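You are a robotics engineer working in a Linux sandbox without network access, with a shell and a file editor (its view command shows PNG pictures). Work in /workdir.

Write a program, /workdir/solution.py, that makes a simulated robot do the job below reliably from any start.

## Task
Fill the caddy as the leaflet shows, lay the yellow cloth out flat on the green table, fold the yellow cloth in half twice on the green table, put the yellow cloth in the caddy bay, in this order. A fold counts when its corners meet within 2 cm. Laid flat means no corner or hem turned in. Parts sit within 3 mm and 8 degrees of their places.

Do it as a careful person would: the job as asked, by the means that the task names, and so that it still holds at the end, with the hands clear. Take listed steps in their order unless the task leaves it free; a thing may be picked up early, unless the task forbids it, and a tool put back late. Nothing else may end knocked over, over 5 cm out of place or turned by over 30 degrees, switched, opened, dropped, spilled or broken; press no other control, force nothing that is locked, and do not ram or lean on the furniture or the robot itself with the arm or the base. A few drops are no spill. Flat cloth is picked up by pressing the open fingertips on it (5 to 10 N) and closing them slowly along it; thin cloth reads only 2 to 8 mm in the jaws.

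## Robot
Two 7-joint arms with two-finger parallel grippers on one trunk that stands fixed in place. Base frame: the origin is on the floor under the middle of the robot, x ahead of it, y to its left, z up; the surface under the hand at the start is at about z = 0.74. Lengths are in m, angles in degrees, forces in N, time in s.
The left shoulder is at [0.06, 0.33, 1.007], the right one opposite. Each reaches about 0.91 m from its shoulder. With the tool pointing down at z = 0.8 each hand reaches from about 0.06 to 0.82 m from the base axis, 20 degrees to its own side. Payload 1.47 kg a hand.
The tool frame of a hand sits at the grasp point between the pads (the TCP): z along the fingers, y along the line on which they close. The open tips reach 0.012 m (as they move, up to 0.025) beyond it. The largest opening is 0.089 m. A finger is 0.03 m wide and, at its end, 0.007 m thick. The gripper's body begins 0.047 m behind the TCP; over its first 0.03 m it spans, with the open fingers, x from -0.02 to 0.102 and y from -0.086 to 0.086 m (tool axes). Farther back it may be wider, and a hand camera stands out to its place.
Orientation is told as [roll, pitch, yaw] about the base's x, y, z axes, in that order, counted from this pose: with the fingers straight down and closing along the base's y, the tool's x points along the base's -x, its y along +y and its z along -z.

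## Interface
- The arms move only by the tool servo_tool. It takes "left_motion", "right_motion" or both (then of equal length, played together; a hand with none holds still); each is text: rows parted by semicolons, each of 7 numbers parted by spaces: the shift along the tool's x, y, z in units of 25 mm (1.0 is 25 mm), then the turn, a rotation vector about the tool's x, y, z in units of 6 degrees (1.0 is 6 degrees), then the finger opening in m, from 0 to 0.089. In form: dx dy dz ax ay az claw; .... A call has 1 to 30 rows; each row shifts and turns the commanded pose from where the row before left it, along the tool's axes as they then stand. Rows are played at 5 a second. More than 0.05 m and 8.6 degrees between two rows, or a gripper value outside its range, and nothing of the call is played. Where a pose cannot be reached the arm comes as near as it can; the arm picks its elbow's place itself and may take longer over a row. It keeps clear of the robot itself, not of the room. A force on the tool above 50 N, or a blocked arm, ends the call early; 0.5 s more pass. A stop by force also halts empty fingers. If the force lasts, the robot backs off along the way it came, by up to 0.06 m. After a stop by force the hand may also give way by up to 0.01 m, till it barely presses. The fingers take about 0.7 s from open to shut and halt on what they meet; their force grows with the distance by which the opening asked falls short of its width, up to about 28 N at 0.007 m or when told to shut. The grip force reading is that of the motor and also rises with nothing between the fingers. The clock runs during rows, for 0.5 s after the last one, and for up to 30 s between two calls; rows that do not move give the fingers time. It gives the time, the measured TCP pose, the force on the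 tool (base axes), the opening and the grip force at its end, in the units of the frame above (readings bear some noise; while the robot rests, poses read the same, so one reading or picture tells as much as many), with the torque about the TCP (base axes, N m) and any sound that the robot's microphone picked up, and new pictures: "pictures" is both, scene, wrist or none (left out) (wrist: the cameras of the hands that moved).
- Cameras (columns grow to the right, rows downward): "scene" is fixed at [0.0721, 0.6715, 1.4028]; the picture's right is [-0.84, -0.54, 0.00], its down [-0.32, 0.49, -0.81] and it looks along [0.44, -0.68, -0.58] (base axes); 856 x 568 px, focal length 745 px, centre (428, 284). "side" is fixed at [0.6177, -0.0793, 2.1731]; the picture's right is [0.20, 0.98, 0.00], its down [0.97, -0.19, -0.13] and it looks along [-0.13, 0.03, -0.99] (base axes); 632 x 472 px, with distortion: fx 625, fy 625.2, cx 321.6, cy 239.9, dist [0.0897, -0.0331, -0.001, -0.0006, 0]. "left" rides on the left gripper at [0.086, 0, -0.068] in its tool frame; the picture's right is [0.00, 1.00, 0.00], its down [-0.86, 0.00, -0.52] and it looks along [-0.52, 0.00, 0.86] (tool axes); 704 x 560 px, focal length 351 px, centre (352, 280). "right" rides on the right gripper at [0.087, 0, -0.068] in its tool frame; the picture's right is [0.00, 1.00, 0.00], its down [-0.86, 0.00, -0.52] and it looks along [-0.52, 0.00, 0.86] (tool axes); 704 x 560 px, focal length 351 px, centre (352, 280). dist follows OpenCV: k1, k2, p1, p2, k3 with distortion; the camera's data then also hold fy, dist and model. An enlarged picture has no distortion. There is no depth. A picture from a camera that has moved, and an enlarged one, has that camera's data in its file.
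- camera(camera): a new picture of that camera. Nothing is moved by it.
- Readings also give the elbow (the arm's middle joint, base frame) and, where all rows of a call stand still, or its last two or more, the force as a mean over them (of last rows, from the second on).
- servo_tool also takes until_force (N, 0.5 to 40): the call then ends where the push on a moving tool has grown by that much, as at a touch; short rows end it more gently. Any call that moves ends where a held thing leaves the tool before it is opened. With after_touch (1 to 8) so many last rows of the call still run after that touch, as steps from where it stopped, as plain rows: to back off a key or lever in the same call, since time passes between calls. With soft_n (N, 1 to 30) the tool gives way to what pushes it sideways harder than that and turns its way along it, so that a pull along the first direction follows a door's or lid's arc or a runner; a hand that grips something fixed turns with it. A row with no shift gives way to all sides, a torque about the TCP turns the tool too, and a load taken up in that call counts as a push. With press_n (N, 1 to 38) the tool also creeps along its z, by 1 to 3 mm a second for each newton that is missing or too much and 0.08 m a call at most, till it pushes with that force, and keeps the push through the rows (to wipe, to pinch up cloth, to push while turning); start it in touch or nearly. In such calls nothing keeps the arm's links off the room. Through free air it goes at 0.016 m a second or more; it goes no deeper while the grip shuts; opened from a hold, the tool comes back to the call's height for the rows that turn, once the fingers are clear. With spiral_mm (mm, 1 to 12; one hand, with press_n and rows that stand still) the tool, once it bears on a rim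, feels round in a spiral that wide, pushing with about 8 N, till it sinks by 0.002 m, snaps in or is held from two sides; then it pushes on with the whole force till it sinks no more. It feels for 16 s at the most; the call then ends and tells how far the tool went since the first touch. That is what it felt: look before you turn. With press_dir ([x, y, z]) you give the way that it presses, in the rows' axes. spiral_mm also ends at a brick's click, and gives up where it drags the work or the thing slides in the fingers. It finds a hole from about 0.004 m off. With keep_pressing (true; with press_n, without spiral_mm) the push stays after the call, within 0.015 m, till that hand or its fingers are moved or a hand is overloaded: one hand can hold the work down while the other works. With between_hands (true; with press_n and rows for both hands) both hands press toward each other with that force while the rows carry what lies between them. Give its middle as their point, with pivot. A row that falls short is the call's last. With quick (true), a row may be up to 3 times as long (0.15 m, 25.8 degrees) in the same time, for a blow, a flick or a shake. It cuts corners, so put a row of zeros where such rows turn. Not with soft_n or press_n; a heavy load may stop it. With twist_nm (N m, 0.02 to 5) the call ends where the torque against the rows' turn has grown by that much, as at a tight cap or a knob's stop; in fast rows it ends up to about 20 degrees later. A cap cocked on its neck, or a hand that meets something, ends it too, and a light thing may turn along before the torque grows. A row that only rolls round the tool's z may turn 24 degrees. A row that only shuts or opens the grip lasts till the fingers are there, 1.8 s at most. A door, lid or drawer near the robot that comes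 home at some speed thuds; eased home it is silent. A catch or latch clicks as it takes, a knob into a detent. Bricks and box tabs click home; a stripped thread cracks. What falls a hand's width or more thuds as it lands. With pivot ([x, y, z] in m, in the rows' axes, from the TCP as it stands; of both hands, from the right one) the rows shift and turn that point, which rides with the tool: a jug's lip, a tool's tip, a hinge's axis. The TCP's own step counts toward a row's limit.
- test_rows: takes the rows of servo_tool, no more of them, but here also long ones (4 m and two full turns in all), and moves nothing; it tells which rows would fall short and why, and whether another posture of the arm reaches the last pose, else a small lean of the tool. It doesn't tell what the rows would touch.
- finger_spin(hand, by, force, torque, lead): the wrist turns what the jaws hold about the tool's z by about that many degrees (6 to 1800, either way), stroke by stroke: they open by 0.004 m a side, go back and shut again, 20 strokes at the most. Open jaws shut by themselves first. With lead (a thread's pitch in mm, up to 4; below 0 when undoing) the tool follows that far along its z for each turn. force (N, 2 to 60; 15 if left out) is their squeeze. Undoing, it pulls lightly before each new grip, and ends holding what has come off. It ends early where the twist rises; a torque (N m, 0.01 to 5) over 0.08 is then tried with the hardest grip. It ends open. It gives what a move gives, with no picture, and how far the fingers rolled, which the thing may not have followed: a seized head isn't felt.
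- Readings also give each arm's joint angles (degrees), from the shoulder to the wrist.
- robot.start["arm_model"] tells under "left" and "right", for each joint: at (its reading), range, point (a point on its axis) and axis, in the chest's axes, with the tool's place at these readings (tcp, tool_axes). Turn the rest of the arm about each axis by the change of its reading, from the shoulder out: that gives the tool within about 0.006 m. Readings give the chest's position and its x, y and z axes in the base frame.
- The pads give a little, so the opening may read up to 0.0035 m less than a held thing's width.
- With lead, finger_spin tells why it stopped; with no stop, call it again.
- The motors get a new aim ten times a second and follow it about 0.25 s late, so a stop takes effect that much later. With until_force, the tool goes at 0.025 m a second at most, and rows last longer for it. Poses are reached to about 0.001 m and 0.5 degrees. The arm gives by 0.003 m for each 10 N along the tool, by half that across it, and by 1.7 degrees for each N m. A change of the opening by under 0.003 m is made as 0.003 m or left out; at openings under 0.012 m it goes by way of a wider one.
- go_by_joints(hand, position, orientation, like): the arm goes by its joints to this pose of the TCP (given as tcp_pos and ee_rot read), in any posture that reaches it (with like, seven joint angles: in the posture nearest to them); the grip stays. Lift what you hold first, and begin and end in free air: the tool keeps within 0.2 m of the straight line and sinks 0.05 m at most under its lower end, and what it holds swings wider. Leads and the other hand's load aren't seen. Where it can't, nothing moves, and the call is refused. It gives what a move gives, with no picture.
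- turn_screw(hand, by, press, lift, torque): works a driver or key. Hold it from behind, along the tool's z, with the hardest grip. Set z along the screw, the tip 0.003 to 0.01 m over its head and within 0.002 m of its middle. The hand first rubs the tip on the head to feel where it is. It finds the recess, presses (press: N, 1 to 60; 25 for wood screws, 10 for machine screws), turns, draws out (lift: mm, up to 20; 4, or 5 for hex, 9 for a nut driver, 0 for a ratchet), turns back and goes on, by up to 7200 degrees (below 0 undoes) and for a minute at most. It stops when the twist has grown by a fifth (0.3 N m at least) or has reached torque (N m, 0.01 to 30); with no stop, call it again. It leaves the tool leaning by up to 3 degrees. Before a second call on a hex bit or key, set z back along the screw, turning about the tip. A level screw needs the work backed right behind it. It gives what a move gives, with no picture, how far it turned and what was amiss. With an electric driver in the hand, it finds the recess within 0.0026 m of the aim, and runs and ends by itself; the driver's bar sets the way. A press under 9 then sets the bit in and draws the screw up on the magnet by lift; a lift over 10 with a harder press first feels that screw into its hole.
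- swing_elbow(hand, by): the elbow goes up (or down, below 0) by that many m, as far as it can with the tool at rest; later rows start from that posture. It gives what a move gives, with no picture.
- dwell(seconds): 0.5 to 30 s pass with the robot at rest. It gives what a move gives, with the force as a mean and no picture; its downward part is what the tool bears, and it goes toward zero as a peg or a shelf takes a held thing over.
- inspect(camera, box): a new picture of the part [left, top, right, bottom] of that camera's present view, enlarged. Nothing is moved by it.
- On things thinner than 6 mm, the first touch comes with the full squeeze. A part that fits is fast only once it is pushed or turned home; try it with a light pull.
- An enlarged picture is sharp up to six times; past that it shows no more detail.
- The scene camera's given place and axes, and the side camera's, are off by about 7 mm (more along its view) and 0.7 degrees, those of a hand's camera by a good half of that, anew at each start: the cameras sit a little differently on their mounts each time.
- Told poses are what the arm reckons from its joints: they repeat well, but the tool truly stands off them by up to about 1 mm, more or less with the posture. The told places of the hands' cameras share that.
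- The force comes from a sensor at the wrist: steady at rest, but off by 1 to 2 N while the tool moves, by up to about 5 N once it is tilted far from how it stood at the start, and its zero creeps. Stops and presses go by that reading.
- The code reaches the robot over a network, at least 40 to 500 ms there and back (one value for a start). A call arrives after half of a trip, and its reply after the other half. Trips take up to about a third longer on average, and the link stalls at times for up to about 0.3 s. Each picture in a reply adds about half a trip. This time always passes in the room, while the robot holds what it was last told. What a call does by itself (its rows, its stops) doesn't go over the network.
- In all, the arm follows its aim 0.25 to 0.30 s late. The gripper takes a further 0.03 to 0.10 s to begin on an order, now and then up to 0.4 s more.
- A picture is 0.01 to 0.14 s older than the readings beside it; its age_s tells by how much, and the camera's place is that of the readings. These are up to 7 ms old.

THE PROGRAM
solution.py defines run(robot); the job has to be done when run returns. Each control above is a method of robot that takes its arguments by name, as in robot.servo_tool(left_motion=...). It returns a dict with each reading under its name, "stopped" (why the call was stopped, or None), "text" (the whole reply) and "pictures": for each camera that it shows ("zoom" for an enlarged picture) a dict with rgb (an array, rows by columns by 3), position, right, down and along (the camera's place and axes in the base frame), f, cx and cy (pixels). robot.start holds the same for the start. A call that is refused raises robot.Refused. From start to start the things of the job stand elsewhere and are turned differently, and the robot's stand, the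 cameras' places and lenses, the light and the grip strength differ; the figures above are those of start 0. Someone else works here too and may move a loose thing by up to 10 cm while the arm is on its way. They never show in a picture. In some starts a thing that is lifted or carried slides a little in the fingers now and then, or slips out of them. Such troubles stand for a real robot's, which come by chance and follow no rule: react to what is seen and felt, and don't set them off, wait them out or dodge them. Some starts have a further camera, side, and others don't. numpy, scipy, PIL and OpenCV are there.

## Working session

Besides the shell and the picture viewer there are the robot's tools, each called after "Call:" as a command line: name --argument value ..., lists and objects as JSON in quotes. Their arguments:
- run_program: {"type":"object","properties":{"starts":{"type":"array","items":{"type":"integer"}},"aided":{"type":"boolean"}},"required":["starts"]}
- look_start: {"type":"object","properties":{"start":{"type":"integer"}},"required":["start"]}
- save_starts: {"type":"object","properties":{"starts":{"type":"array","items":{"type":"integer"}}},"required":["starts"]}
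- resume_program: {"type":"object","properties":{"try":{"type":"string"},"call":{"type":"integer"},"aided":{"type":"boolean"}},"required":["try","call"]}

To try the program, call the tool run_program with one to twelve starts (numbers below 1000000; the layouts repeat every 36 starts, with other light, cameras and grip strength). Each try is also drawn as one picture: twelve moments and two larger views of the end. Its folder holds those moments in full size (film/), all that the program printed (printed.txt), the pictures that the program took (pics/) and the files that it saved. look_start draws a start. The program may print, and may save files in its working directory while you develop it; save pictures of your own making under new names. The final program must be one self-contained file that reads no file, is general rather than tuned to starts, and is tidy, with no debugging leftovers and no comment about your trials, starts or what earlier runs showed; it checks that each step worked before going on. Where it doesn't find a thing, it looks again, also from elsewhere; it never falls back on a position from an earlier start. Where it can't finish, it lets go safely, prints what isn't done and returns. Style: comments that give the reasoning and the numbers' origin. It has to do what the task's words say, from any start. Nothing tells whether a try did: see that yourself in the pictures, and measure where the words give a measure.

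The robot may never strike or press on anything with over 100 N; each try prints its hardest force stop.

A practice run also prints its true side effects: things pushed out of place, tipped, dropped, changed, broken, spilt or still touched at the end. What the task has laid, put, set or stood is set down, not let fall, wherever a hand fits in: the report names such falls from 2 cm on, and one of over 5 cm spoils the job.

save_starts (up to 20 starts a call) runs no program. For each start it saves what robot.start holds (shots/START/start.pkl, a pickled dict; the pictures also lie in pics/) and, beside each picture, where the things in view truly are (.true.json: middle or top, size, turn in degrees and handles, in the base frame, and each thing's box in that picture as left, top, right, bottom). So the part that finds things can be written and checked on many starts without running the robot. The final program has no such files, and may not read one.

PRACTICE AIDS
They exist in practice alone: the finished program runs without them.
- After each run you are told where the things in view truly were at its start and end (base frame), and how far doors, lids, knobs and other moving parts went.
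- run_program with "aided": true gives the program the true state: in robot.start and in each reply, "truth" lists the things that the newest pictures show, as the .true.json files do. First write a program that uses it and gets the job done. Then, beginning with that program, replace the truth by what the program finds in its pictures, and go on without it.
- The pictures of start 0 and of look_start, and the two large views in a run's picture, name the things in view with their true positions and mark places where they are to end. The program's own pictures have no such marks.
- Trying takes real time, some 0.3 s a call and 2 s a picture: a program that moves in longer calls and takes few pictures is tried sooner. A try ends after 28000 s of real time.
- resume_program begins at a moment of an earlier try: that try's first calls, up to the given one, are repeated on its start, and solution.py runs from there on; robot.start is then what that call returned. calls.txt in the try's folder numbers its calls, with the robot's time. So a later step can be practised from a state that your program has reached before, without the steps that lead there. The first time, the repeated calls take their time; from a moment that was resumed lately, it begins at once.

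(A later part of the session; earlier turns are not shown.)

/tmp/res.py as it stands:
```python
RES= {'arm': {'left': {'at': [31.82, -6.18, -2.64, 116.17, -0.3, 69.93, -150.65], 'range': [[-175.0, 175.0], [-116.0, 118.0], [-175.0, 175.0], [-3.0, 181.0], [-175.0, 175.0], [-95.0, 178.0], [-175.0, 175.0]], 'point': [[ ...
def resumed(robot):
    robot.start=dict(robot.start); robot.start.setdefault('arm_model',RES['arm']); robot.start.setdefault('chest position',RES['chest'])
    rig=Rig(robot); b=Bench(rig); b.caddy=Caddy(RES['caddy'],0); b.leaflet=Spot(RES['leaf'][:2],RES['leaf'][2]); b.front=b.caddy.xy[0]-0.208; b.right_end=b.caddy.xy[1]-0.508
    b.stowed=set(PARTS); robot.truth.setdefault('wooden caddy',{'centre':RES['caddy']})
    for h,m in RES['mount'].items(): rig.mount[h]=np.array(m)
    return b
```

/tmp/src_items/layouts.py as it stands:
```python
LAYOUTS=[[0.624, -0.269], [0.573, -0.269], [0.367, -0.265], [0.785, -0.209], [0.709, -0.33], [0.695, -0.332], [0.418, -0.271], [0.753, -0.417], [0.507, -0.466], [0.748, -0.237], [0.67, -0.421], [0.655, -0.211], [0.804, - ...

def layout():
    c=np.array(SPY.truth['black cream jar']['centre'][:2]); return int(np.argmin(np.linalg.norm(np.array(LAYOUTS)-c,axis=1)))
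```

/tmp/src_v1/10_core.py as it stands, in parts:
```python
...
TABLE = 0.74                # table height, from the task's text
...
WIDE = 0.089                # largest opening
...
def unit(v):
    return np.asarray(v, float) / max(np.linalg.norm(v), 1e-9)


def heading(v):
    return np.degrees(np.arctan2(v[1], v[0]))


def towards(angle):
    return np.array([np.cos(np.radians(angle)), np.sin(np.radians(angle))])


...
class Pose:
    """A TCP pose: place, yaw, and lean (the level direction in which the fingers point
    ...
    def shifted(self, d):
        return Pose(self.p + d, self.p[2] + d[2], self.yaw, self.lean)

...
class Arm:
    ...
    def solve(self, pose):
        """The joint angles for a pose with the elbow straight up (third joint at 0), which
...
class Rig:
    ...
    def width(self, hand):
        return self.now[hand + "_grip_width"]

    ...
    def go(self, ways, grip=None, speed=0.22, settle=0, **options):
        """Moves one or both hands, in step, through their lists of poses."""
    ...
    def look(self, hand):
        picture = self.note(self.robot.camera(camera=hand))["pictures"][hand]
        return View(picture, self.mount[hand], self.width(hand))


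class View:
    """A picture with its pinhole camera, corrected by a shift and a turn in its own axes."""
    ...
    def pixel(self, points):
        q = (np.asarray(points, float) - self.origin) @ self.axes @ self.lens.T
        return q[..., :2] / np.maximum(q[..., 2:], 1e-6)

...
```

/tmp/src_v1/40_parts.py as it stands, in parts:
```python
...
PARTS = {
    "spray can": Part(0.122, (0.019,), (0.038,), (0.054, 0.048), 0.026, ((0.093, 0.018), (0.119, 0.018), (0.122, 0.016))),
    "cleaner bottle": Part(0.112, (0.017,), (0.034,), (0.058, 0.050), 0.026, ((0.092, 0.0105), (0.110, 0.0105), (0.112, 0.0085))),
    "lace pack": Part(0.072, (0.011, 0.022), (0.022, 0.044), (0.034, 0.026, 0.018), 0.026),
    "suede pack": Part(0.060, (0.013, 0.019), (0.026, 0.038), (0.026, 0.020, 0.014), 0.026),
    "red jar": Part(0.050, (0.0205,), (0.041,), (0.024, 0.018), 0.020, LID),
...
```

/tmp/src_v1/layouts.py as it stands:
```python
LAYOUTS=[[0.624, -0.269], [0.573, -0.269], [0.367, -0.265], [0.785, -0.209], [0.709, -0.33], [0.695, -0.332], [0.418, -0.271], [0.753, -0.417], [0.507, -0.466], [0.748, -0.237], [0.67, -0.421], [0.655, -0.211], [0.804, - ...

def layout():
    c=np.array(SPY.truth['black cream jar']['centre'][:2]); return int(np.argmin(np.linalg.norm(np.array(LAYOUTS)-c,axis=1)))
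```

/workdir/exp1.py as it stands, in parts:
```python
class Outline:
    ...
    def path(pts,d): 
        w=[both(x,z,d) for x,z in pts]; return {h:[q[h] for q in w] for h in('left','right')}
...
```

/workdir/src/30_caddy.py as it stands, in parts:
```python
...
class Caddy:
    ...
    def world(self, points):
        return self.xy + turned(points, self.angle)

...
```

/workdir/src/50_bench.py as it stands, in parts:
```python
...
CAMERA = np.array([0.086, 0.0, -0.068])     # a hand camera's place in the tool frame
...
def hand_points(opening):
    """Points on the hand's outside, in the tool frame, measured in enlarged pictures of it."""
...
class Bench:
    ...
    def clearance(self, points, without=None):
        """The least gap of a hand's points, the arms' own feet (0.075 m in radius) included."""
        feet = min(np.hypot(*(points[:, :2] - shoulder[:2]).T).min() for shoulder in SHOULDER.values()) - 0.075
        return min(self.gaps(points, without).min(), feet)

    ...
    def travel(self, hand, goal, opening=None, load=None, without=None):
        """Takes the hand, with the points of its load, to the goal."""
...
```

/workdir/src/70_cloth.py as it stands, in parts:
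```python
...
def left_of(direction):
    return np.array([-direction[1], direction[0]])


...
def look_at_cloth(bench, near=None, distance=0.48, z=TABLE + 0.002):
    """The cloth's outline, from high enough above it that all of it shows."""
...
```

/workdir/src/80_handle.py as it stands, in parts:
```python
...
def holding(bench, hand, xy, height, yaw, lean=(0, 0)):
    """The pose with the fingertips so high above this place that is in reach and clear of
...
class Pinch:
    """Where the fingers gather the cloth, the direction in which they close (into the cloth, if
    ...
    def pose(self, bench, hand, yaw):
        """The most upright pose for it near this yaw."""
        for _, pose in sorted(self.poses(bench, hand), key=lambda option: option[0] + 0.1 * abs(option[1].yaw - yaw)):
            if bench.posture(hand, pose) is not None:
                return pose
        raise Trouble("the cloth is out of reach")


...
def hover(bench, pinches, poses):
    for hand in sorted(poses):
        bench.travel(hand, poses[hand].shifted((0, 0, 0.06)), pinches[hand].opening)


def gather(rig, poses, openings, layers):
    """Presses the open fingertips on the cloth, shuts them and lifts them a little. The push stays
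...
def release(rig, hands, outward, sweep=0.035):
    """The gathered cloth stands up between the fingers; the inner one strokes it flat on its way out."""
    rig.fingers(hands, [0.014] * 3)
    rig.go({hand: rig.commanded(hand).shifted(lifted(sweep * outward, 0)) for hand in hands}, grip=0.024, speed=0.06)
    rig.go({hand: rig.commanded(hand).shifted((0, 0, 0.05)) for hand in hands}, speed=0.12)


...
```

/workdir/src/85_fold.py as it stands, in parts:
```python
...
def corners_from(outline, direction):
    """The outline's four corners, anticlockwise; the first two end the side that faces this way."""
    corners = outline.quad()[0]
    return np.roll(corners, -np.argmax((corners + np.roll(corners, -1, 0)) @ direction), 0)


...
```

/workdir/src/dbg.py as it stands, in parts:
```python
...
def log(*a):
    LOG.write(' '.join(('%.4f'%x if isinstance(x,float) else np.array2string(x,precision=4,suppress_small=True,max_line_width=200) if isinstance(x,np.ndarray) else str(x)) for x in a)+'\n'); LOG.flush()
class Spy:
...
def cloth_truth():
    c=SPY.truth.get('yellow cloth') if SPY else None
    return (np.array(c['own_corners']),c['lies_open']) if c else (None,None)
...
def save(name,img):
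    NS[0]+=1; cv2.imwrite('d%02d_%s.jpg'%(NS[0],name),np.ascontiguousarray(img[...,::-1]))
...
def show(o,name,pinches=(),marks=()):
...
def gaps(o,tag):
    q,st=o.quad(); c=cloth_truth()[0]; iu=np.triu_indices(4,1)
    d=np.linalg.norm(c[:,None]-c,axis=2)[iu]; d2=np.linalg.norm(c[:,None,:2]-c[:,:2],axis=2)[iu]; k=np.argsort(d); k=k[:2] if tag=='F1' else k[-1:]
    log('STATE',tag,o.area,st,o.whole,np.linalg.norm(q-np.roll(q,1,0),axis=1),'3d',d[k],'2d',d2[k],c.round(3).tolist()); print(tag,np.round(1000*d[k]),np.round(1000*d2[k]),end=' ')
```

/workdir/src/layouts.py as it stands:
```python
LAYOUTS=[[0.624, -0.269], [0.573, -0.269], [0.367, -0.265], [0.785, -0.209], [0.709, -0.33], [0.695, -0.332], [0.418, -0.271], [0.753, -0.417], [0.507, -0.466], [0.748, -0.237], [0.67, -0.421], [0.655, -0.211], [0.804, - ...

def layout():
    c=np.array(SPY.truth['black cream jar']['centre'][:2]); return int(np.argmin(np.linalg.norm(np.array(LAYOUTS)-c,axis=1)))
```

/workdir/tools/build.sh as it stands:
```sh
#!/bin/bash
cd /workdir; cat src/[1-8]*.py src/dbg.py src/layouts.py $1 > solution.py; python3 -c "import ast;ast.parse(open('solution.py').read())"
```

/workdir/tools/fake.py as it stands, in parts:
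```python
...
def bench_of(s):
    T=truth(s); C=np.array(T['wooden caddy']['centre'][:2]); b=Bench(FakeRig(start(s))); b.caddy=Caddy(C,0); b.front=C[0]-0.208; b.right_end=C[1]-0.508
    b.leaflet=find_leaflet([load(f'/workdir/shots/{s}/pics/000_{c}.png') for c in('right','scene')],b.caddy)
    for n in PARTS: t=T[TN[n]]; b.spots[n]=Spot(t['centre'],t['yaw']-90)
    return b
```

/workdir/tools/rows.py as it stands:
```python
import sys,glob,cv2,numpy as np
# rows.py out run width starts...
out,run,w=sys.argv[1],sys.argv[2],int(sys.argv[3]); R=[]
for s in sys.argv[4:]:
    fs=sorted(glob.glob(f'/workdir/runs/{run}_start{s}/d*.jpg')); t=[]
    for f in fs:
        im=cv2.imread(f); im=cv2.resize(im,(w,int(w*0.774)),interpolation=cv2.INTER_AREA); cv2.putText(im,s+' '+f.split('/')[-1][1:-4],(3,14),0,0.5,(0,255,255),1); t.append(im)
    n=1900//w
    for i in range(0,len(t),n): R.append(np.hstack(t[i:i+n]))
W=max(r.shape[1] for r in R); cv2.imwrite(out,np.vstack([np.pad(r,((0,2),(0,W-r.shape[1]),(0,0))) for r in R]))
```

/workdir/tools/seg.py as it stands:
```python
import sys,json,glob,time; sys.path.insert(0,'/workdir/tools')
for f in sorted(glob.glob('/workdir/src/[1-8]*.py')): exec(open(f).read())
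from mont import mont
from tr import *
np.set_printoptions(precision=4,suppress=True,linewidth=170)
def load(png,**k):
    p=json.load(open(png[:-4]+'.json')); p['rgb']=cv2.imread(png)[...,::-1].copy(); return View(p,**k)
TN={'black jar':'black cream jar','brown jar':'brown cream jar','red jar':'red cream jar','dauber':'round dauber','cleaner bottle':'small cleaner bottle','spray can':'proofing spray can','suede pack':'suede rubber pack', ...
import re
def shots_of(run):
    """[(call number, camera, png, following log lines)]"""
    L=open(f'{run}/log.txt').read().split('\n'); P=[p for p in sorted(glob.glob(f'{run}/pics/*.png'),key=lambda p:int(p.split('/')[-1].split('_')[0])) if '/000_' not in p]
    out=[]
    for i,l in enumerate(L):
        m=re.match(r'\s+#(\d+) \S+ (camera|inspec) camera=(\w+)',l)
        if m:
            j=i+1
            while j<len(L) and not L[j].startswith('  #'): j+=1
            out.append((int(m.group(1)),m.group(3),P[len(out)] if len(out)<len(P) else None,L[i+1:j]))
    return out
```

```bash
cd /workdir && ls runs/022_start8 runs/022_start25 && python3 tools/rows.py /tmp/a.jpg 022 310 8 25 32 && grep -h "STATE\|GRIP\|SHUT" runs/022_start8/log.txt | cut -c1-260
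```

```text
runs/022_start25:
calls.txt
d01_drag.jpg
d02_lift.jpg
d03_lift.jpg
d04_lift.jpg
d05_flat.jpg
d06_fold.jpg
d07_fold.jpg
d08_stow.jpg
d09_hang.jpg
d10_bay.jpg
film
film.png
log.txt
pics
printed.txt
solution.py

runs/022_start8:
calls.txt
d01_drag.jpg
d02_lift.jpg
d03_lift.jpg
d04_lift.jpg
d05_lift.jpg
d06_flat.jpg
d07_fold.jpg
d08_fold.jpg
d09_stow.jpg
d10_hang.jpg
d11_bay.jpg
film
film.png
log.txt
pics
printed.txt
solution.py
STATE 0.0179 0.2100 True 0.0163 False [[0.641, 0.308, 0.745], [0.622, 0.219, 0.741], [0.644, 0.213, 0.746], [0.448, 0.263, 0.748]]
   SHUT [('left', 0.0032, 7.5, 7.8)]
   GRIP [('left', 0.0024, 5.5, 0.04, 0)]
STATE 0.0506 0.5800 True 0.0690 False [[0.6, 0.339, 0.756], [0.458, 0.375, 0.741], [0.514, 0.243, 0.741], [0.539, 0.065, 0.757]]
   SHUT [('right', 0.0024, 28.1, 2.2), ('left', 0.0, 22.9, 4.6)]
   GRIP [('right', 0.0024, 28.0, 0.04, 0), ('left', 0.0, 23.5, 0.026, 0)]
   SHUT [('left', 0.0109, 28.0, 5.6)]
   REGRIP [('left', 0.0109, 27.5)]
STATE 0.0729 0.8500 True 0.0186 False [[0.64, 0.407, 0.741], [0.43, 0.402, 0.741], [0.432, 0.104, 0.742], [0.707, 0.151, 0.748]]
   SHUT [('right', 0.002, 28.2, 4.7), ('left', 0.0065, 3.6, 6.0)]
   GRIP [('right', 0.0015, 28.6, 0.026, 0), ('left', 0.0, 16.6, 0.026, 0)]
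   SHUT [('left', 0.0027, 10.1, 7.0)]
   REGRIP [('left', 0.0027, 9.0)]
STATE 0.0808 0.9500 True 0.0229 False [[0.425, 0.398, 0.741], [0.633, 0.319, 0.743], [0.675, 0.068, 0.742], [0.387, 0.111, 0.741]]
   SHUT [('right', 0.0027, 10.1, 2.8), ('left', 0.0, 22.2, 4.5)]
   GRIP [('right', 0.0024, 9.5, 0.04, 0), ('left', 0.0, 23.0, 0.026, 0)]
   SHUT [('left', 0.0027, 4.7, 7.1)]
   REGRIP [('left', 0.0027, 4.3)]
STATE 0.0775 0.9100 True 0.0110 False [[0.638, 0.417, 0.75], [0.4, 0.41, 0.741], [0.407, 0.114, 0.745], [0.643, 0.159, 0.742]]
   SHUT [('right', 0.0015, 27.9, 4.1), ('left', 0.002, 22.6, 5.6)]
   GRIP [('right', 0.0015, 28.0, 0.026, 0), ('left', 0.0015, 23.1, 0.026, 0)]
STATE 0.0850 0.9800 True 0.0070 True [[0.386, 0.346, 0.741], [0.672, 0.35, 0.754], [0.692, 0.06, 0.741], [0.398, 0.052, 0.741]]
   SHUT [('right', 0.0024, 27.3, 5.6), ('left', 0.0027, 11.1, 6.4)]
   GRIP [('right', 0.0024, 27.1, 0.036, 0), ('left', 0.0024, 10.8, 0.036, 0)]
STATE F1 0.0431 0.0033 True [0.2934 0.1451 0.2961 0.147 ] 3d [0.0092 0.0193] 2d [0.0045 0.0092] [[0.567, 0.354, 0.741], [0.56, 0.348, 0.758], [0.584, 0.056, 0.757], [0.58, 0.058, 0.749]]
   SHUT [('left', 0.0032, 28.0, 12.3)]
   GRIP [('left', 0.0032, 27.6, 0.055, 0)]
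STATE F2 0.0234 0.0129 True [0.1475 0.1444 0.1807 0.147 ] 3d [0.0786] 2d [0.0786] [[0.534, 0.173, 0.741], [0.518, 0.25, 0.741], [0.562, 0.217, 0.754], [0.557, 0.207, 0.754]]
   SHUT [('left', 0.0024, 27.4, 9.9)]
   GRIP [('left', 0.0024, 27.9, 0.04, 0)]
STATE BAY 0.0301 0.0644 True [0.2344 0.177  0.2726 0.1183] 3d [0.2021] 2d [0.1974] [[0.422, 0.022, 0.741], [0.515, -0.064, 0.773], [0.556, -0.123, 0.784], [0.429, 0.025, 0.758]]
```

View /workdir/start0/pics/000_scene.png

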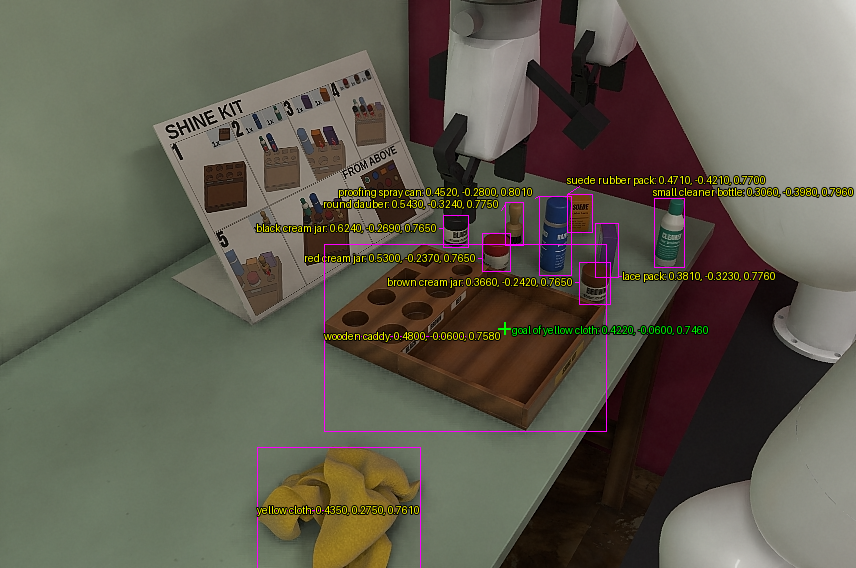

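View /tmp/a.jpg

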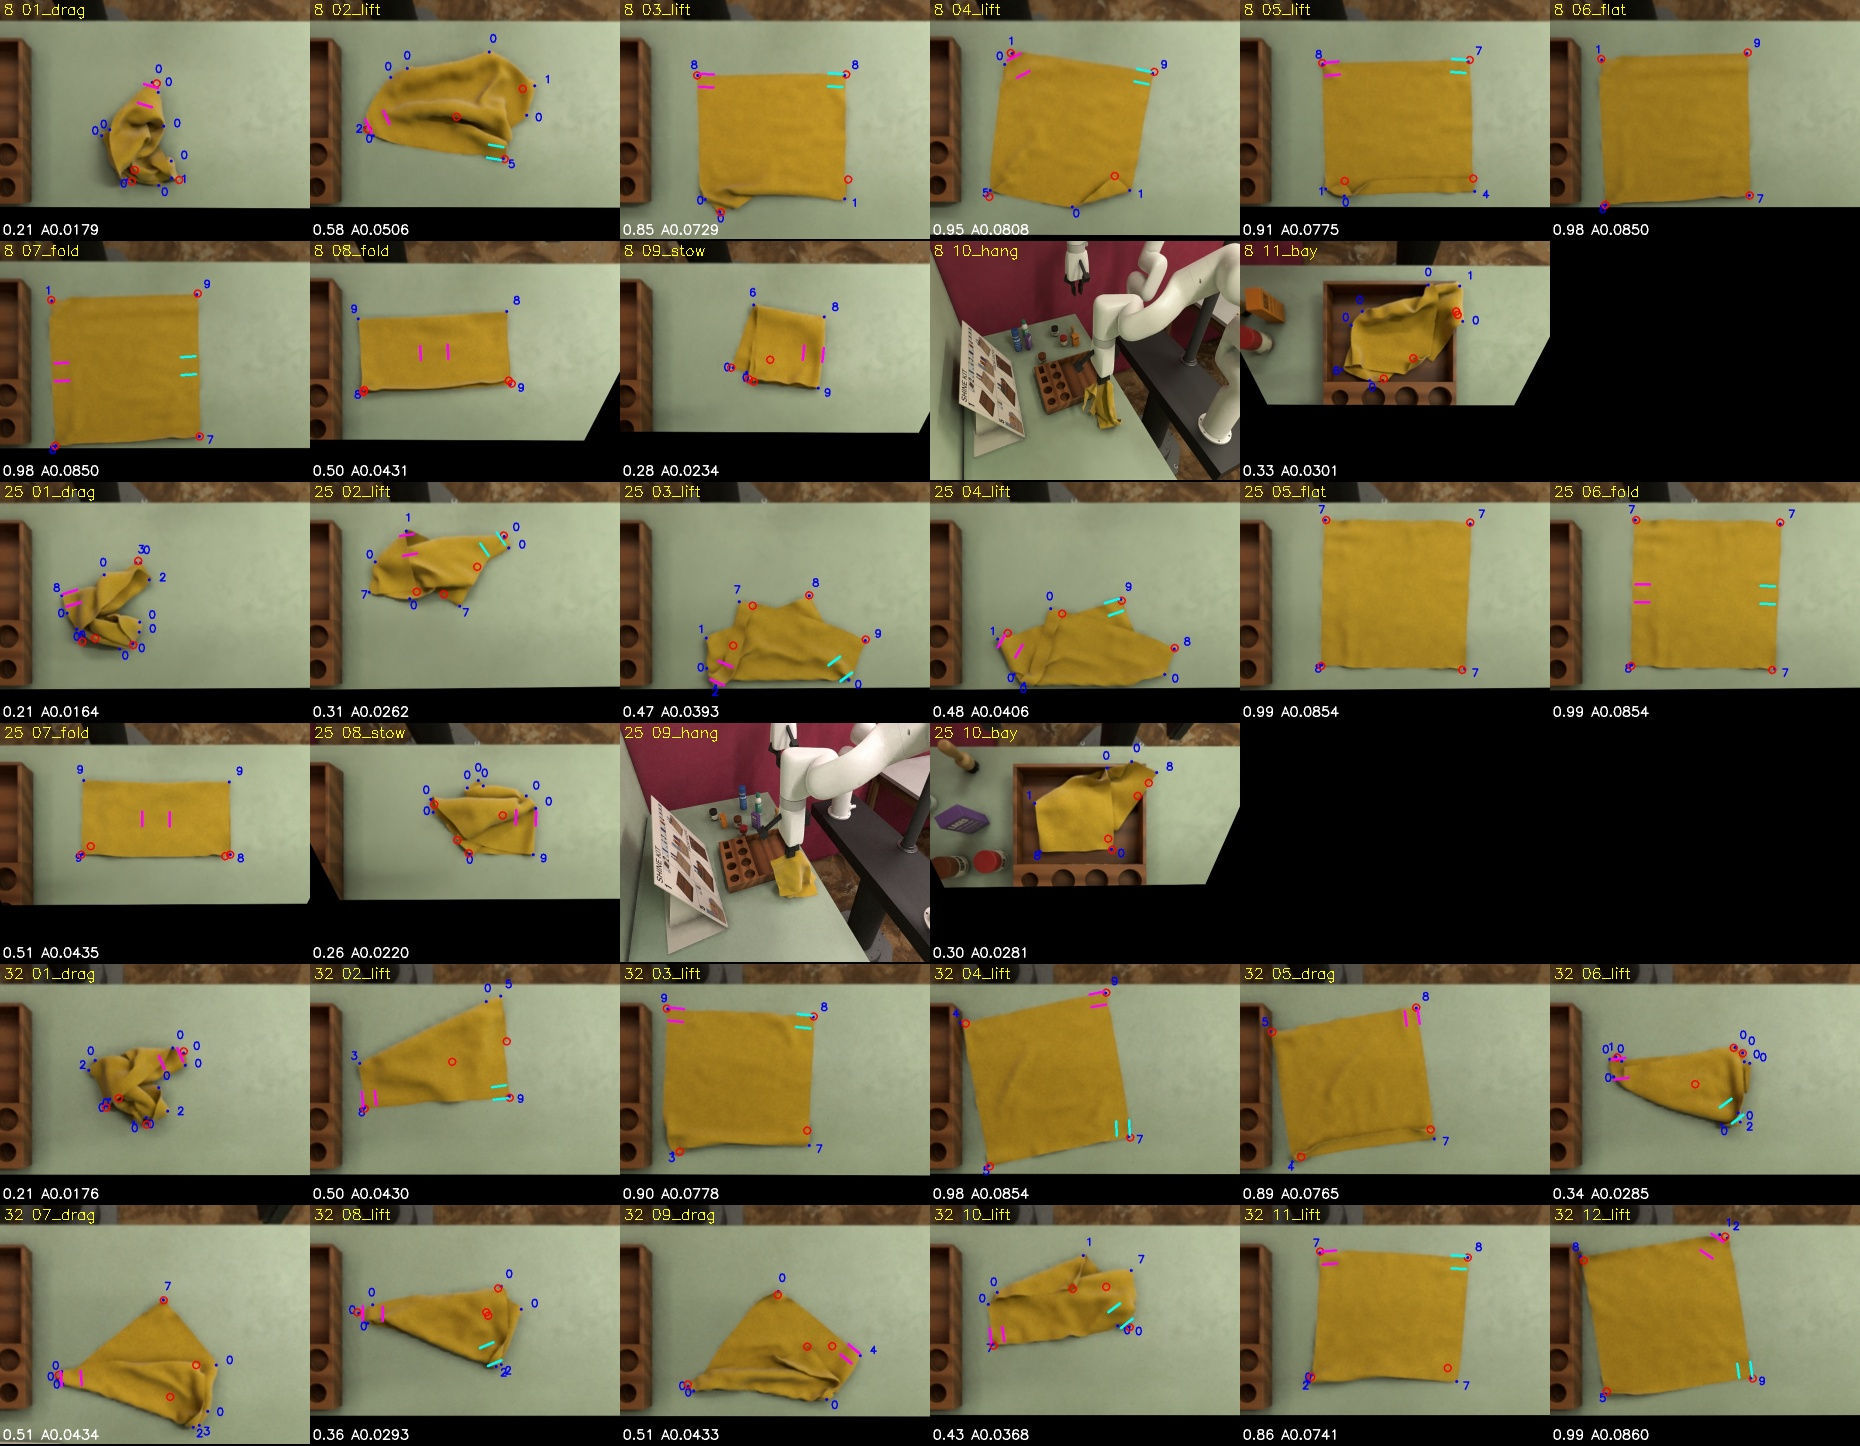

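```bash
cd /workdir && cat /tmp/res.py | cut -c1-200 | tail -12; cat >> src/dbg.py <<'EOF'
def runno(): return int(os.path.basename(os.getcwd()).split('_')[0]) if os.path.basename(os.getcwd())[:3].isdigit() else -1
def snap(bench,tag,at,half=110):
    """zoomed scene picture round a place + truth"""
    r=bench.rig.robot
    if not hasattr(snap,'v'): snap.v=View(r.camera(camera='scene')['pictures']['scene'])
    u,v=snap.v.pixel(np.array(at)); H,W=snap.v.rgb.shape[:2]; u=np.clip(u,half*1.29,W-half*1.29); v=np.clip(v,half,H-half)
    p=r.inspect(camera='scene',box=[int(u-half*1.29),int(v-half),int(u+half*1.29),int(v+half)])['pictures']
    save(tag,np.clip(list(p.values())[0]['rgb']*1.4,0,255).astype(np.uint8))
def observer(bench,cam,target):
    """right hand so that its camera stands at cam and looks at target"""
    d=unit(np.array(target)-cam); az=heading(d); off=np.degrees(np.arccos(-d[2]))
    p=Pose((0,0),0,az if az<0 else az-360,(off-31.2)*towards(az)); p=p.shifted(np.array(cam)-p.world(CAMERA))
    return p
def watch(bench,tag,hand='right'):
    v=bench.rig.look(hand); save(tag,v.rgb[::-1,::-1] if v.axes[2,1]>0 else v.rgb); log('  C',tag,cloth_truth()[0].round(3).tolist(),'w',bench.rig.width('left'))
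EOF
grep -n "STATE\|GRIP" runs/020_start17/log.txt | cut -c1-250; tail -5 runs/020_start17/calls.txt | cut -c1-200; sed -n 140,150p runs/020_start17/calls.txt | cut -c1-160; python3 - <<'EOF'
exec(open('/tmp/res.py').read().split('\n')[0]); print(RES['caddy'],RES['leaf'])
EOF
```

```text
RES= {'arm': {'left': {'at': [31.82, -6.18, -2.64, 116.17, -0.3, 69.93, -150.65], 'range': [[-175.0, 175.0], [-116.0, 118.0], [-175.0, 175.0], [-3.0, 181.0], [-175.0, 175.0], [-95.0, 178.0], [-175.0, 

def resumed(robot):
    robot.start=dict(robot.start); robot.start.setdefault('arm_model',RES['arm']); robot.start.setdefault('chest position',RES['chest'])
    rig=Rig(robot); b=Bench(rig); b.caddy=Caddy(RES['caddy'],0); b.leaflet=Spot(RES['leaf'][:2],RES['leaf'][2]); b.front=b.caddy.xy[0]-0.208; b.right_end=b.caddy.xy[1]-0.508
    b.stowed=set(PARTS); robot.truth.setdefault('wooden caddy',{'centre':RES['caddy']})
    for h,m in RES['mount'].items(): rig.mount[h]=np.array(m)
    return b

3:STATE 0.0855 0.9900 True 0.0052 True [[0.33, 0.085, 0.741], [0.308, 0.378, 0.747], [0.591, 0.406, 0.754], [0.625, 0.119, 0.741]]
17:   GRIP [('right', 0.0026, 27.5, 0.036, 0), ('left', 0.0026, 23.4, 0.036, 0)]
27:STATE F1 0.0428 0.0069 True [0.2937 0.146  0.296  0.1445] 3d [0.0112 0.0187] 2d [0.0112 0.005 ] [[0.514, 0.101, 0.746], [0.486, 0.396, 0.741], [0.482, 0.399, 0.759], [0.519, 0.111, 0.746]]
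37:   GRIP [('left', 0.0019, 27.6, 0.045, 0)]
46:STATE F2 0.0258 0.0339 True [0.1542 0.1746 0.253  0.1315] 3d [0.1643] 2d [0.1641] [[0.425, 0.155, 0.75], [0.43, 0.319, 0.741], [0.494, 0.246, 0.741], [0.488, 0.25, 0.753]]
57:   GRIP [('left', 0.0032, 28.0, 0.04, 0)]
69:STATE BAY 0.0301 0.0407 True [0.3054 0.1598 0.2126 0.1093] 3d [0.2023] 2d [0.2022] [[0.401, 0.064, 0.741], [0.391, 0.105, 0.769], [0.512, -0.057, 0.762], [0.498, -0.052, 0.747]]
177 355.0 s servo_tool
178 356.7 s servo_tool
179 358.5 s go_by_joints
180 360.6 s servo_tool
181 361.1 s camera
140 286.4 s servo_tool
141 288.0 s servo_tool
142 289.5 s servo_tool
143 291.6 s go_by_joints
144 294.2 s go_by_joints
145 296.0 s servo_tool
146 296.6 s camera
147 298.5 s servo_tool
148 300.5 s go_by_joints
149 301.0 s camera
150 302.6 s servo_tool
[0.48, -0.06] [0.7324999999999999, -0.15, 3.75]
```

```bash
cd /workdir && cat > exp5.py <<'EOF'

ROUNDS=12; SLOW=(0.8,0.6,0.4,0.2)
def run(robot):
    global SPY
    SPY=robot=Spy(robot); bench=resumed(robot); rig=bench.rig; V=runno()-23; log('VAR',V,os.getcwd())
    o=look_at_cloth(bench,np.array([0.43,0.245]),0.4,TABLE+0.005); q=corners_from(o,towards(-90)); d=unit(q[0]+q[1]-q[2]-q[3]); m=q.mean(0)
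    bench.travel('right',observer(bench,np.array([0.24,-0.03,0.90]),(0.44,0.25,0.72)),WIDE)
    op,b={0:(0.045,0),1:(0.06,0.02),2:(0.075,0.0)}.get(V,(0.05,0))
    p=Pinch(m+b*left_of(d),d,op); pose=p.pose(bench,'left',180)
    hover(bench,{'left':p},{'left':pose}); watch(bench,'before')
    gather(rig,{'left':pose},{'left':op},2); watch(bench,'grip')
    for i,(ahead,h) in enumerate(((0,0.08),(-0.05,0.15),(0.0,0.10),(0.06,0.05),(0.12,0.014))):
        rig.go({'left':holding(bench,'left',p.xy+ahead*d,h,pose.yaw)},speed=0.1,settle=1); watch(bench,'w%d'%i)
        if i==1: watch(bench,'l','left')
    release(rig,['left'],d); watch(bench,'rel')
    o=look_at_cloth(bench,m+0.05*d,0.4,TABLE+0.005); gaps(o,'F2'); show(o,'f2')
EOF
tools/build.sh "/tmp/res.py exp5.py"
```

```text
(no output)
```

Call:
resume_program --try "020_start17" --call 146 --aided true

```text
start 17: the program crashed; ended at 299 s after 2 calls; force stops 0; side effects: none; picture: runs/023_start17/film.png
truly, at the start (base frame, m): black cream jar middle [0.503, -0.243, 0.765], turned -11.0 degrees; brown cream jar middle [0.422, -0.291, 0.765], turned -36.0 degrees; red cream jar middle [0.591, -0.249, 0.765], turned 25.0 degrees; round dauber middle [0.486, -0.324, 0.775], turned 177.0 degrees; small cleaner bottle middle [0.637, -0.339, 0.796], turned -95.0 degrees; proofing spray can middle [0.567, -0.323, 0.801], turned 97.0 degrees; suede rubber pack middle [0.602, -0.395, 0.77], turned 178.0 degrees; lace pack middle [0.335, -0.319, 0.776], turned 158.0 degrees; yellow cloth middle [0.557, 0.289, 0.76], its own corners [[0.64, 0.321, 0.749], [0.589, 0.251, 0.741], [0.604, 0.214, 0.764], [0.499, 0.407, 0.742]], 21% lying open; green table top [0.62, 0.08, 0.74], turned -90.0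 degrees; caddy bay top [0.422, -0.06, 0.746], turned -90.0 degrees; wooden caddy middle [0.48, -0.06, 0.758], turned -90.0 degrees
truly, at the end (base frame, m): black cream jar middle [0.503, -0.243, 0.765], turned -11.0 degrees; brown cream jar middle [0.422, -0.291, 0.765], turned -36.0 degrees; red cream jar middle [0.591, -0.249, 0.765], turned 25.0 degrees; round dauber middle [0.486, -0.324, 0.775], turned 177.0 degrees; small cleaner bottle middle [0.637, -0.339, 0.796], turned -95.0 degrees; proofing spray can middle [0.567, -0.323, 0.801], turned 97.0 degrees; suede rubber pack middle [0.602, -0.395, 0.77], turned 178.0 degrees; lace pack middle [0.335, -0.319, 0.776], turned 158.0 degrees; yellow cloth middle [0.434, 0.245, 0.743], its own corners [[0.514, 0.101, 0.746], [0.486, 0.396, 0.741], [0.482, 0.399, 0.759], [0.519, 0.111, 0.746]], 51% lying open; green table top [0.62, 0.08, 0.74], turned -90.0 degrees; caddy bay top [0.422, -0.06, 0.746], turned -90.0 degrees; wooden caddy middle [0.48, -0.06, 0.758], turned -90.0 degrees
Traceback (most recent call last):
  File "solution.py", line 1863, in run
    bench.travel('right',observer(bench,np.array([0.24,-0.03,0.90]),(0.44,0.25,0.72)),WIDE)
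    ~~~~~~~~~~~~^^^^^^^^^^^^^^^^^^^^^^^^^^^^^^^^^^^^^^^^^^^^^^^^^^^^^^^^^^^^^^^^^^^^^^^^^^^
  File "solution.py", line 830, in travel
    raise Trouble("there is no free way")
<run_path>.Trouble: there is no free way
```

Call:
resume_program --try "020_start17" --call 146 --aided true

```text
start 17: the program crashed; ended at 299 s after 2 calls; force stops 0; side effects: none; picture: runs/024_start17/film.png
truly, at the start (base frame, m): black cream jar middle [0.503, -0.243, 0.765], turned -11.0 degrees; brown cream jar middle [0.422, -0.291, 0.765], turned -36.0 degrees; red cream jar middle [0.591, -0.249, 0.765], turned 25.0 degrees; round dauber middle [0.486, -0.324, 0.775], turned 177.0 degrees; small cleaner bottle middle [0.637, -0.339, 0.796], turned -95.0 degrees; proofing spray can middle [0.567, -0.323, 0.801], turned 97.0 degrees; suede rubber pack middle [0.602, -0.395, 0.77], turned 178.0 degrees; lace pack middle [0.335, -0.319, 0.776], turned 158.0 degrees; yellow cloth middle [0.557, 0.289, 0.76], its own corners [[0.64, 0.321, 0.749], [0.589, 0.251, 0.741], [0.604, 0.214, 0.764], [0.499, 0.407, 0.742]], 21% lying open; green table top [0.62, 0.08, 0.74], turned -90.0 degrees; caddy bay top [0.422, -0.06, 0.746], turned -90.0 degrees; wooden caddy middle [0.48, -0.06, 0.758], turned -90.0 degrees
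truly, at the end (base frame, m): black cream jar middle [0.503, -0.243, 0.765], turned -11.0 degrees; brown cream jar middle [0.422, -0.291, 0.765], turned -36.0 degrees; red cream jar middle [0.591, -0.249, 0.765], turned 25.0 degrees; round dauber middle [0.486, -0.324, 0.775], turned 177.0 degrees; small cleaner bottle middle [0.637, -0.339, 0.796], turned -95.0 degrees; proofing spray can middle [0.567, -0.323, 0.801], turned 97.0 degrees; suede rubber pack middle [0.602, -0.395, 0.77], turned 178.0 degrees; lace pack middle [0.335, -0.319, 0.776], turned 158.0 degrees; yellow cloth middle [0.434, 0.245, 0.743], its own corners [[0.514, 0.101, 0.746], [0.486, 0.396, 0.741], [0.482, 0.399, 0.759], [0.519, 0.111, 0.746]], 51% lying open; green table top [0.62, 0.08, 0.74], turned -90.0 degrees; caddy bay top [0.422, -0.06, 0.746], turned -90.0 degrees; wooden caddy middle [0.48, -0.06, 0.758], turned -90.0 degrees
Traceback (most recent call last):
  File "solution.py", line 1863, in run
    bench.travel('right',observer(bench,np.array([0.24,-0.03,0.90]),(0.44,0.25,0.72)),WIDE)
    ~~~~~~~~~~~~^^^^^^^^^^^^^^^^^^^^^^^^^^^^^^^^^^^^^^^^^^^^^^^^^^^^^^^^^^^^^^^^^^^^^^^^^^^
  File "solution.py", line 830, in travel
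    raise Trouble("there is no free way")
<run_path>.Trouble: there is no free way
```

Call:
resume_program --try "020_start17" --call 146 --aided true

```text
start 17: the program crashed; ended at 299 s after 2 calls; force stops 0; side effects: none; picture: runs/025_start17/film.png
truly, at the start (base frame, m): black cream jar middle [0.503, -0.243, 0.765], turned -11.0 degrees; brown cream jar middle [0.422, -0.291, 0.765], turned -36.0 degrees; red cream jar middle [0.591, -0.249, 0.765], turned 25.0 degrees; round dauber middle [0.486, -0.324, 0.775], turned 177.0 degrees; small cleaner bottle middle [0.637, -0.339, 0.796], turned -95.0 degrees; proofing spray can middle [0.567, -0.323, 0.801], turned 97.0 degrees; suede rubber pack middle [0.602, -0.395, 0.77], turned 178.0 degrees; lace pack middle [0.335, -0.319, 0.776], turned 158.0 degrees; yellow cloth middle [0.557, 0.289, 0.76], its own corners [[0.64, 0.321, 0.749], [0.589, 0.251, 0.741], [0.604, 0.214, 0.764], [0.499, 0.407, 0.742]], 21% lying open; green table top [0.62, 0.08, 0.74], turned -90.0 degrees; caddy bay top [0.422, -0.06, 0.746], turned -90.0 degrees; wooden caddy middle [0.48, -0.06, 0.758], turned -90.0 degrees
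truly, at the end (base frame, m): black cream jar middle [0.503, -0.243, 0.765], turned -11.0 degrees; brown cream jar middle [0.422, -0.291, 0.765], turned -36.0 degrees; red cream jar middle [0.591, -0.249, 0.765], turned 25.0 degrees; round dauber middle [0.486, -0.324, 0.775], turned 177.0 degrees; small cleaner bottle middle [0.637, -0.339, 0.796], turned -95.0 degrees; proofing spray can middle [0.567, -0.323, 0.801], turned 97.0 degrees; suede rubber pack middle [0.602, -0.395, 0.77], turned 178.0 degrees; lace pack middle [0.335, -0.319, 0.776], turned 158.0 degrees; yellow cloth middle [0.434, 0.245, 0.743], its own corners [[0.514, 0.101, 0.746], [0.486, 0.396, 0.741], [0.482, 0.399, 0.759], [0.519, 0.111, 0.746]], 51% lying open; green table top [0.62, 0.08, 0.74], turned -90.0 degrees; caddy bay top [0.422, -0.06, 0.746], turned -90.0 degrees; wooden caddy middle [0.48, -0.06, 0.758], turned -90.0 degrees
Traceback (most recent call last):
  File "solution.py", line 1863, in run
    bench.travel('right',observer(bench,np.array([0.24,-0.03,0.90]),(0.44,0.25,0.72)),WIDE)
    ~~~~~~~~~~~~^^^^^^^^^^^^^^^^^^^^^^^^^^^^^^^^^^^^^^^^^^^^^^^^^^^^^^^^^^^^^^^^^^^^^^^^^^^
  File "solution.py", line 830, in travel
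    raise Trouble("there is no free way")
<run_path>.Trouble: there is no free way
```

```bash
cd /workdir; ls -d runs/02[3-9]*; for r in runs/02[345]*; do grep -h "VAR\|  C \|SHUT\|STATE" $r/log.txt | cut -c1-220; done
```

```text
runs/023_start17
runs/024_start17
runs/025_start17
VAR 0 /workdir/runs/023_start17
VAR 1 /workdir/runs/024_start17
VAR 2 /workdir/runs/025_start17
```

```bash
cd /workdir && cat tools/fake.py | cut -c1-220; cat > /tmp/t.py <<'EOF'
exec(open('/workdir/tools/fake.py').read())
exec(open('/workdir/src/dbg.py').read().split('def runno')[1].join(['def runno','']))
b=bench_of(17); b.stowed=set(PARTS); b.spots={}
for cam in ((0.24,-0.03,0.90),(0.27,0.0,0.92),(0.3,-0.02,0.92),(0.33,-0.03,0.9),(0.38,-0.04,0.9),(0.25,0.05,0.92)):
    p=observer(b,np.array(cam),(0.44,0.25,0.72)); print(cam,p.p.round(2),round(p.yaw),p.lean.round(),b.rig.arms['right'].solve(p),b.clearance(p.world(hand_points(WIDE))))
EOF
python3 /tmp/t.py
```

```text
# kinematic stand-in for planning checks
exec(open('/workdir/tools/seg.py').read())
def err(*a): pass
def log(*a): pass
class R:
    class Refused(Exception): pass
    def __init__(s,st): s.start=st
class FakeRig(Rig):
    def __init__(s,st):
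        s.W={h:WIDE for h in SHOULDER}; Rig.__init__(s,R(st)); s.P={h:Rig.pose(s,h) for h in SHOULDER}; s.n=0; s.W={h:WIDE for h in SHOULDER}
    def pose(s,h): return s.P[h]
    def width(s,h): return s.W[h]
    def commanded(s,h): return s.P[h]
    def swing(s,h,p,j): s.P[h]=p; s.now[h+'_joint angles']=j; s.n+=1
    def go(s,ways,grip=None,**k):
        for h,w in ways.items():
            s.P[h]=w[-1] if isinstance(w,list) else w
            if grip is not None: s.W[h]=s.asked[h]=grip
    def look(s,h): return None
def bench_of(s):
    T=truth(s); C=np.array(T['wooden caddy']['centre'][:2]); b=Bench(FakeRig(start(s))); b.caddy=Caddy(C,0); b.front=C[0]-0.208; b.right_end=C[1]-0.508
    b.leaflet=find_leaflet([load(f'/workdir/shots/{s}/pics/000_{c}.png') for c in('right','scene')],b.caddy)
    for n in PARTS: t=T[TN[n]]; b.spots[n]=Spot(t['centre'],t['yaw']-90)
    return b
(0.24, -0.03, 0.9) [0.3  0.06 0.89] -306 [18. 25.] None 0.10032454154268244
(0.27, 0.0, 0.92) [0.33 0.09 0.9 ] -304 [14. 21.] None 0.11003936656193636
(0.3, -0.02, 0.92) [0.35 0.07 0.9 ] -297 [12. 23.] [ 54.7347  -1.2518   0.     141.4387  13.2323  14.9225 160.1005] 0.11031001915639904
(0.33, -0.03, 0.9) [0.37 0.07 0.88] -291 [10. 26.] [ 53.5802   2.3992   0.     139.9632  33.6821  12.6044 133.6679] 0.09453264033194064
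(0.38, -0.04, 0.9) [0.4  0.07 0.88] -282 [ 6. 27.] [ 47.8312   6.0382   0.     133.2283  40.2098  21.2798 114.2078] 0.0655651486946703
(0.25, 0.05, 0.92) [0.32 0.13 0.89] -314 [16. 17.] None 0.10586206462936931
```

```bash
cd /workdir && sed -i 's/for cam in .*/for cam in ((0.33,-0.11,0.9),(0.36,-0.11,0.88),(0.38,-0.1,0.87)):/; s/(0.44,0.25,0.72)/(0.44,0.22,0.68)/' /tmp/t.py && python3 /tmp/t.py; sed -i 's/runno()-23/runno()-26/; s/\[0.24,-0.03,0.90\]),(0.44,0.25,0.72)/[0.36,-0.11,0.88]),(0.44,0.22,0.68)/' exp5.py; tools/build.sh "/tmp/res.py exp5.py"
```

```text
(0.33, -0.11, 0.9) [ 0.36 -0.01  0.88] -288 [ 8. 25.] [ 46.5551  -7.6415   0.     149.7446  39.2711  17.3432 119.3712] 0.09206532106944121
(0.36, -0.11, 0.88) [ 0.39 -0.01  0.86] -284 [ 7. 28.] [ 44.2488  -1.4832   0.     145.126   51.7851  18.7216 100.8087] 0.07522542664904075
(0.38, -0.1, 0.87) [0.4  0.01 0.85] -281 [ 5. 28.] [ 43.2749   3.3037   0.     140.7075  54.0781  20.3441  95.047 ] 0.0644632749447695
```

Call:
resume_program --try "020_start17" --call 146 --aided true

```text
start 17: the program ran to its end; ended at 345 s after 31 calls; force stops 0; side effects: none; picture: runs/026_start17/film.png
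truly, at the start (base frame, m): black cream jar middle [0.503, -0.243, 0.765], turned -11.0 degrees; brown cream jar middle [0.422, -0.291, 0.765], turned -36.0 degrees; red cream jar middle [0.591, -0.249, 0.765], turned 25.0 degrees; round dauber middle [0.486, -0.324, 0.775], turned 177.0 degrees; small cleaner bottle middle [0.637, -0.339, 0.796], turned -95.0 degrees; proofing spray can middle [0.567, -0.323, 0.801], turned 97.0 degrees; suede rubber pack middle [0.602, -0.395, 0.77], turned 178.0 degrees; lace pack middle [0.335, -0.319, 0.776], turned 158.0 degrees; yellow cloth middle [0.557, 0.289, 0.76], its own corners [[0.64, 0.321, 0.749], [0.589, 0.251, 0.741], [0.604, 0.214, 0.764], [0.499, 0.407, 0.742]], 21% lying open; green table top [0.62, 0.08, 0.74], turned -90.0 degrees; caddy bay top [0.422, -0.06, 0.746], turned -90.0 degrees; wooden caddy middle [0.48, -0.06, 0.758], turned -90.0 degrees
truly, at the end (base frame, m): black cream jar middle [0.503, -0.243, 0.765], turned -11.0 degrees; brown cream jar middle [0.422, -0.291, 0.765], turned -36.0 degrees; red cream jar middle [0.591, -0.249, 0.765], turned 25.0 degrees; round dauber middle [0.486, -0.324, 0.775], turned 177.0 degrees; small cleaner bottle middle [0.637, -0.339, 0.796], turned -95.0 degrees; proofing spray can middle [0.567, -0.323, 0.801], turned 97.0 degrees; suede rubber pack middle [0.602, -0.395, 0.77], turned 178.0 degrees; lace pack middle [0.335, -0.319, 0.776], turned 158.0 degrees; yellow cloth middle [0.426, 0.187, 0.75], its own corners [[0.414, 0.161, 0.741], [0.402, 0.308, 0.744], [0.5, 0.242, 0.766], [0.469, 0.236, 0.752]], 33% lying open; green table top [0.62, 0.08, 0.74], turned -90.0 degrees; caddy bay top [0.422, -0.06, 0.746], turned -90.0 degrees; wooden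 caddy middle [0.48, -0.06, 0.758], turned -90.0 degrees
F2 [148.] [147.]
```

```bash
cd /workdir; for r in runs/026*; do grep -h "VAR\|  C \|SHUT\|STATE" $r/log.txt | cut -c1-220; done; python3 tools/rows.py /tmp/a.jpg 026 380 17
```

```text
VAR 0 /workdir/runs/026_start17
  C before [[0.514, 0.101, 0.746], [0.486, 0.396, 0.741], [0.482, 0.399, 0.759], [0.519, 0.111, 0.746]] w 0.0451
   SHUT [('left', 0.0026, 18.8, 9.6)]
  C grip [[0.511, 0.104, 0.746], [0.486, 0.387, 0.741], [0.48, 0.382, 0.761], [0.517, 0.128, 0.746]] w 0.0026
  C w0 [[0.497, 0.103, 0.748], [0.479, 0.385, 0.745], [0.503, 0.341, 0.754], [0.509, 0.16, 0.747]] w 0.0026
  C w1 [[0.412, 0.191, 0.75], [0.438, 0.371, 0.744], [0.483, 0.316, 0.753], [0.468, 0.26, 0.755]] w 0.0026
  C l [[0.412, 0.191, 0.75], [0.438, 0.371, 0.744], [0.482, 0.317, 0.753], [0.468, 0.261, 0.755]] w 0.0026
  C w2 [[0.412, 0.189, 0.747], [0.437, 0.371, 0.744], [0.487, 0.319, 0.741], [0.471, 0.262, 0.743]] w 0.0026
  C w3 [[0.413, 0.188, 0.741], [0.421, 0.368, 0.743], [0.498, 0.308, 0.75], [0.466, 0.267, 0.743]] w 0.0026
  C w4 [[0.413, 0.173, 0.741], [0.41, 0.327, 0.744], [0.503, 0.264, 0.756], [0.469, 0.247, 0.752]] w 0.0026
  C rel [[0.414, 0.161, 0.741], [0.402, 0.308, 0.744], [0.5, 0.242, 0.766], [0.469, 0.236, 0.752]] w 0.0243
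STATE F2 0.0279 0.0363 True [0.1864 0.1402 0.2272 0.1543] 3d [0.1475] 2d [0.1475] [[0.414, 0.161, 0.741], [0.402, 0.308, 0.744], [0.5, 0.242, 0.766], [0.469, 0.236, 0.752]]
```

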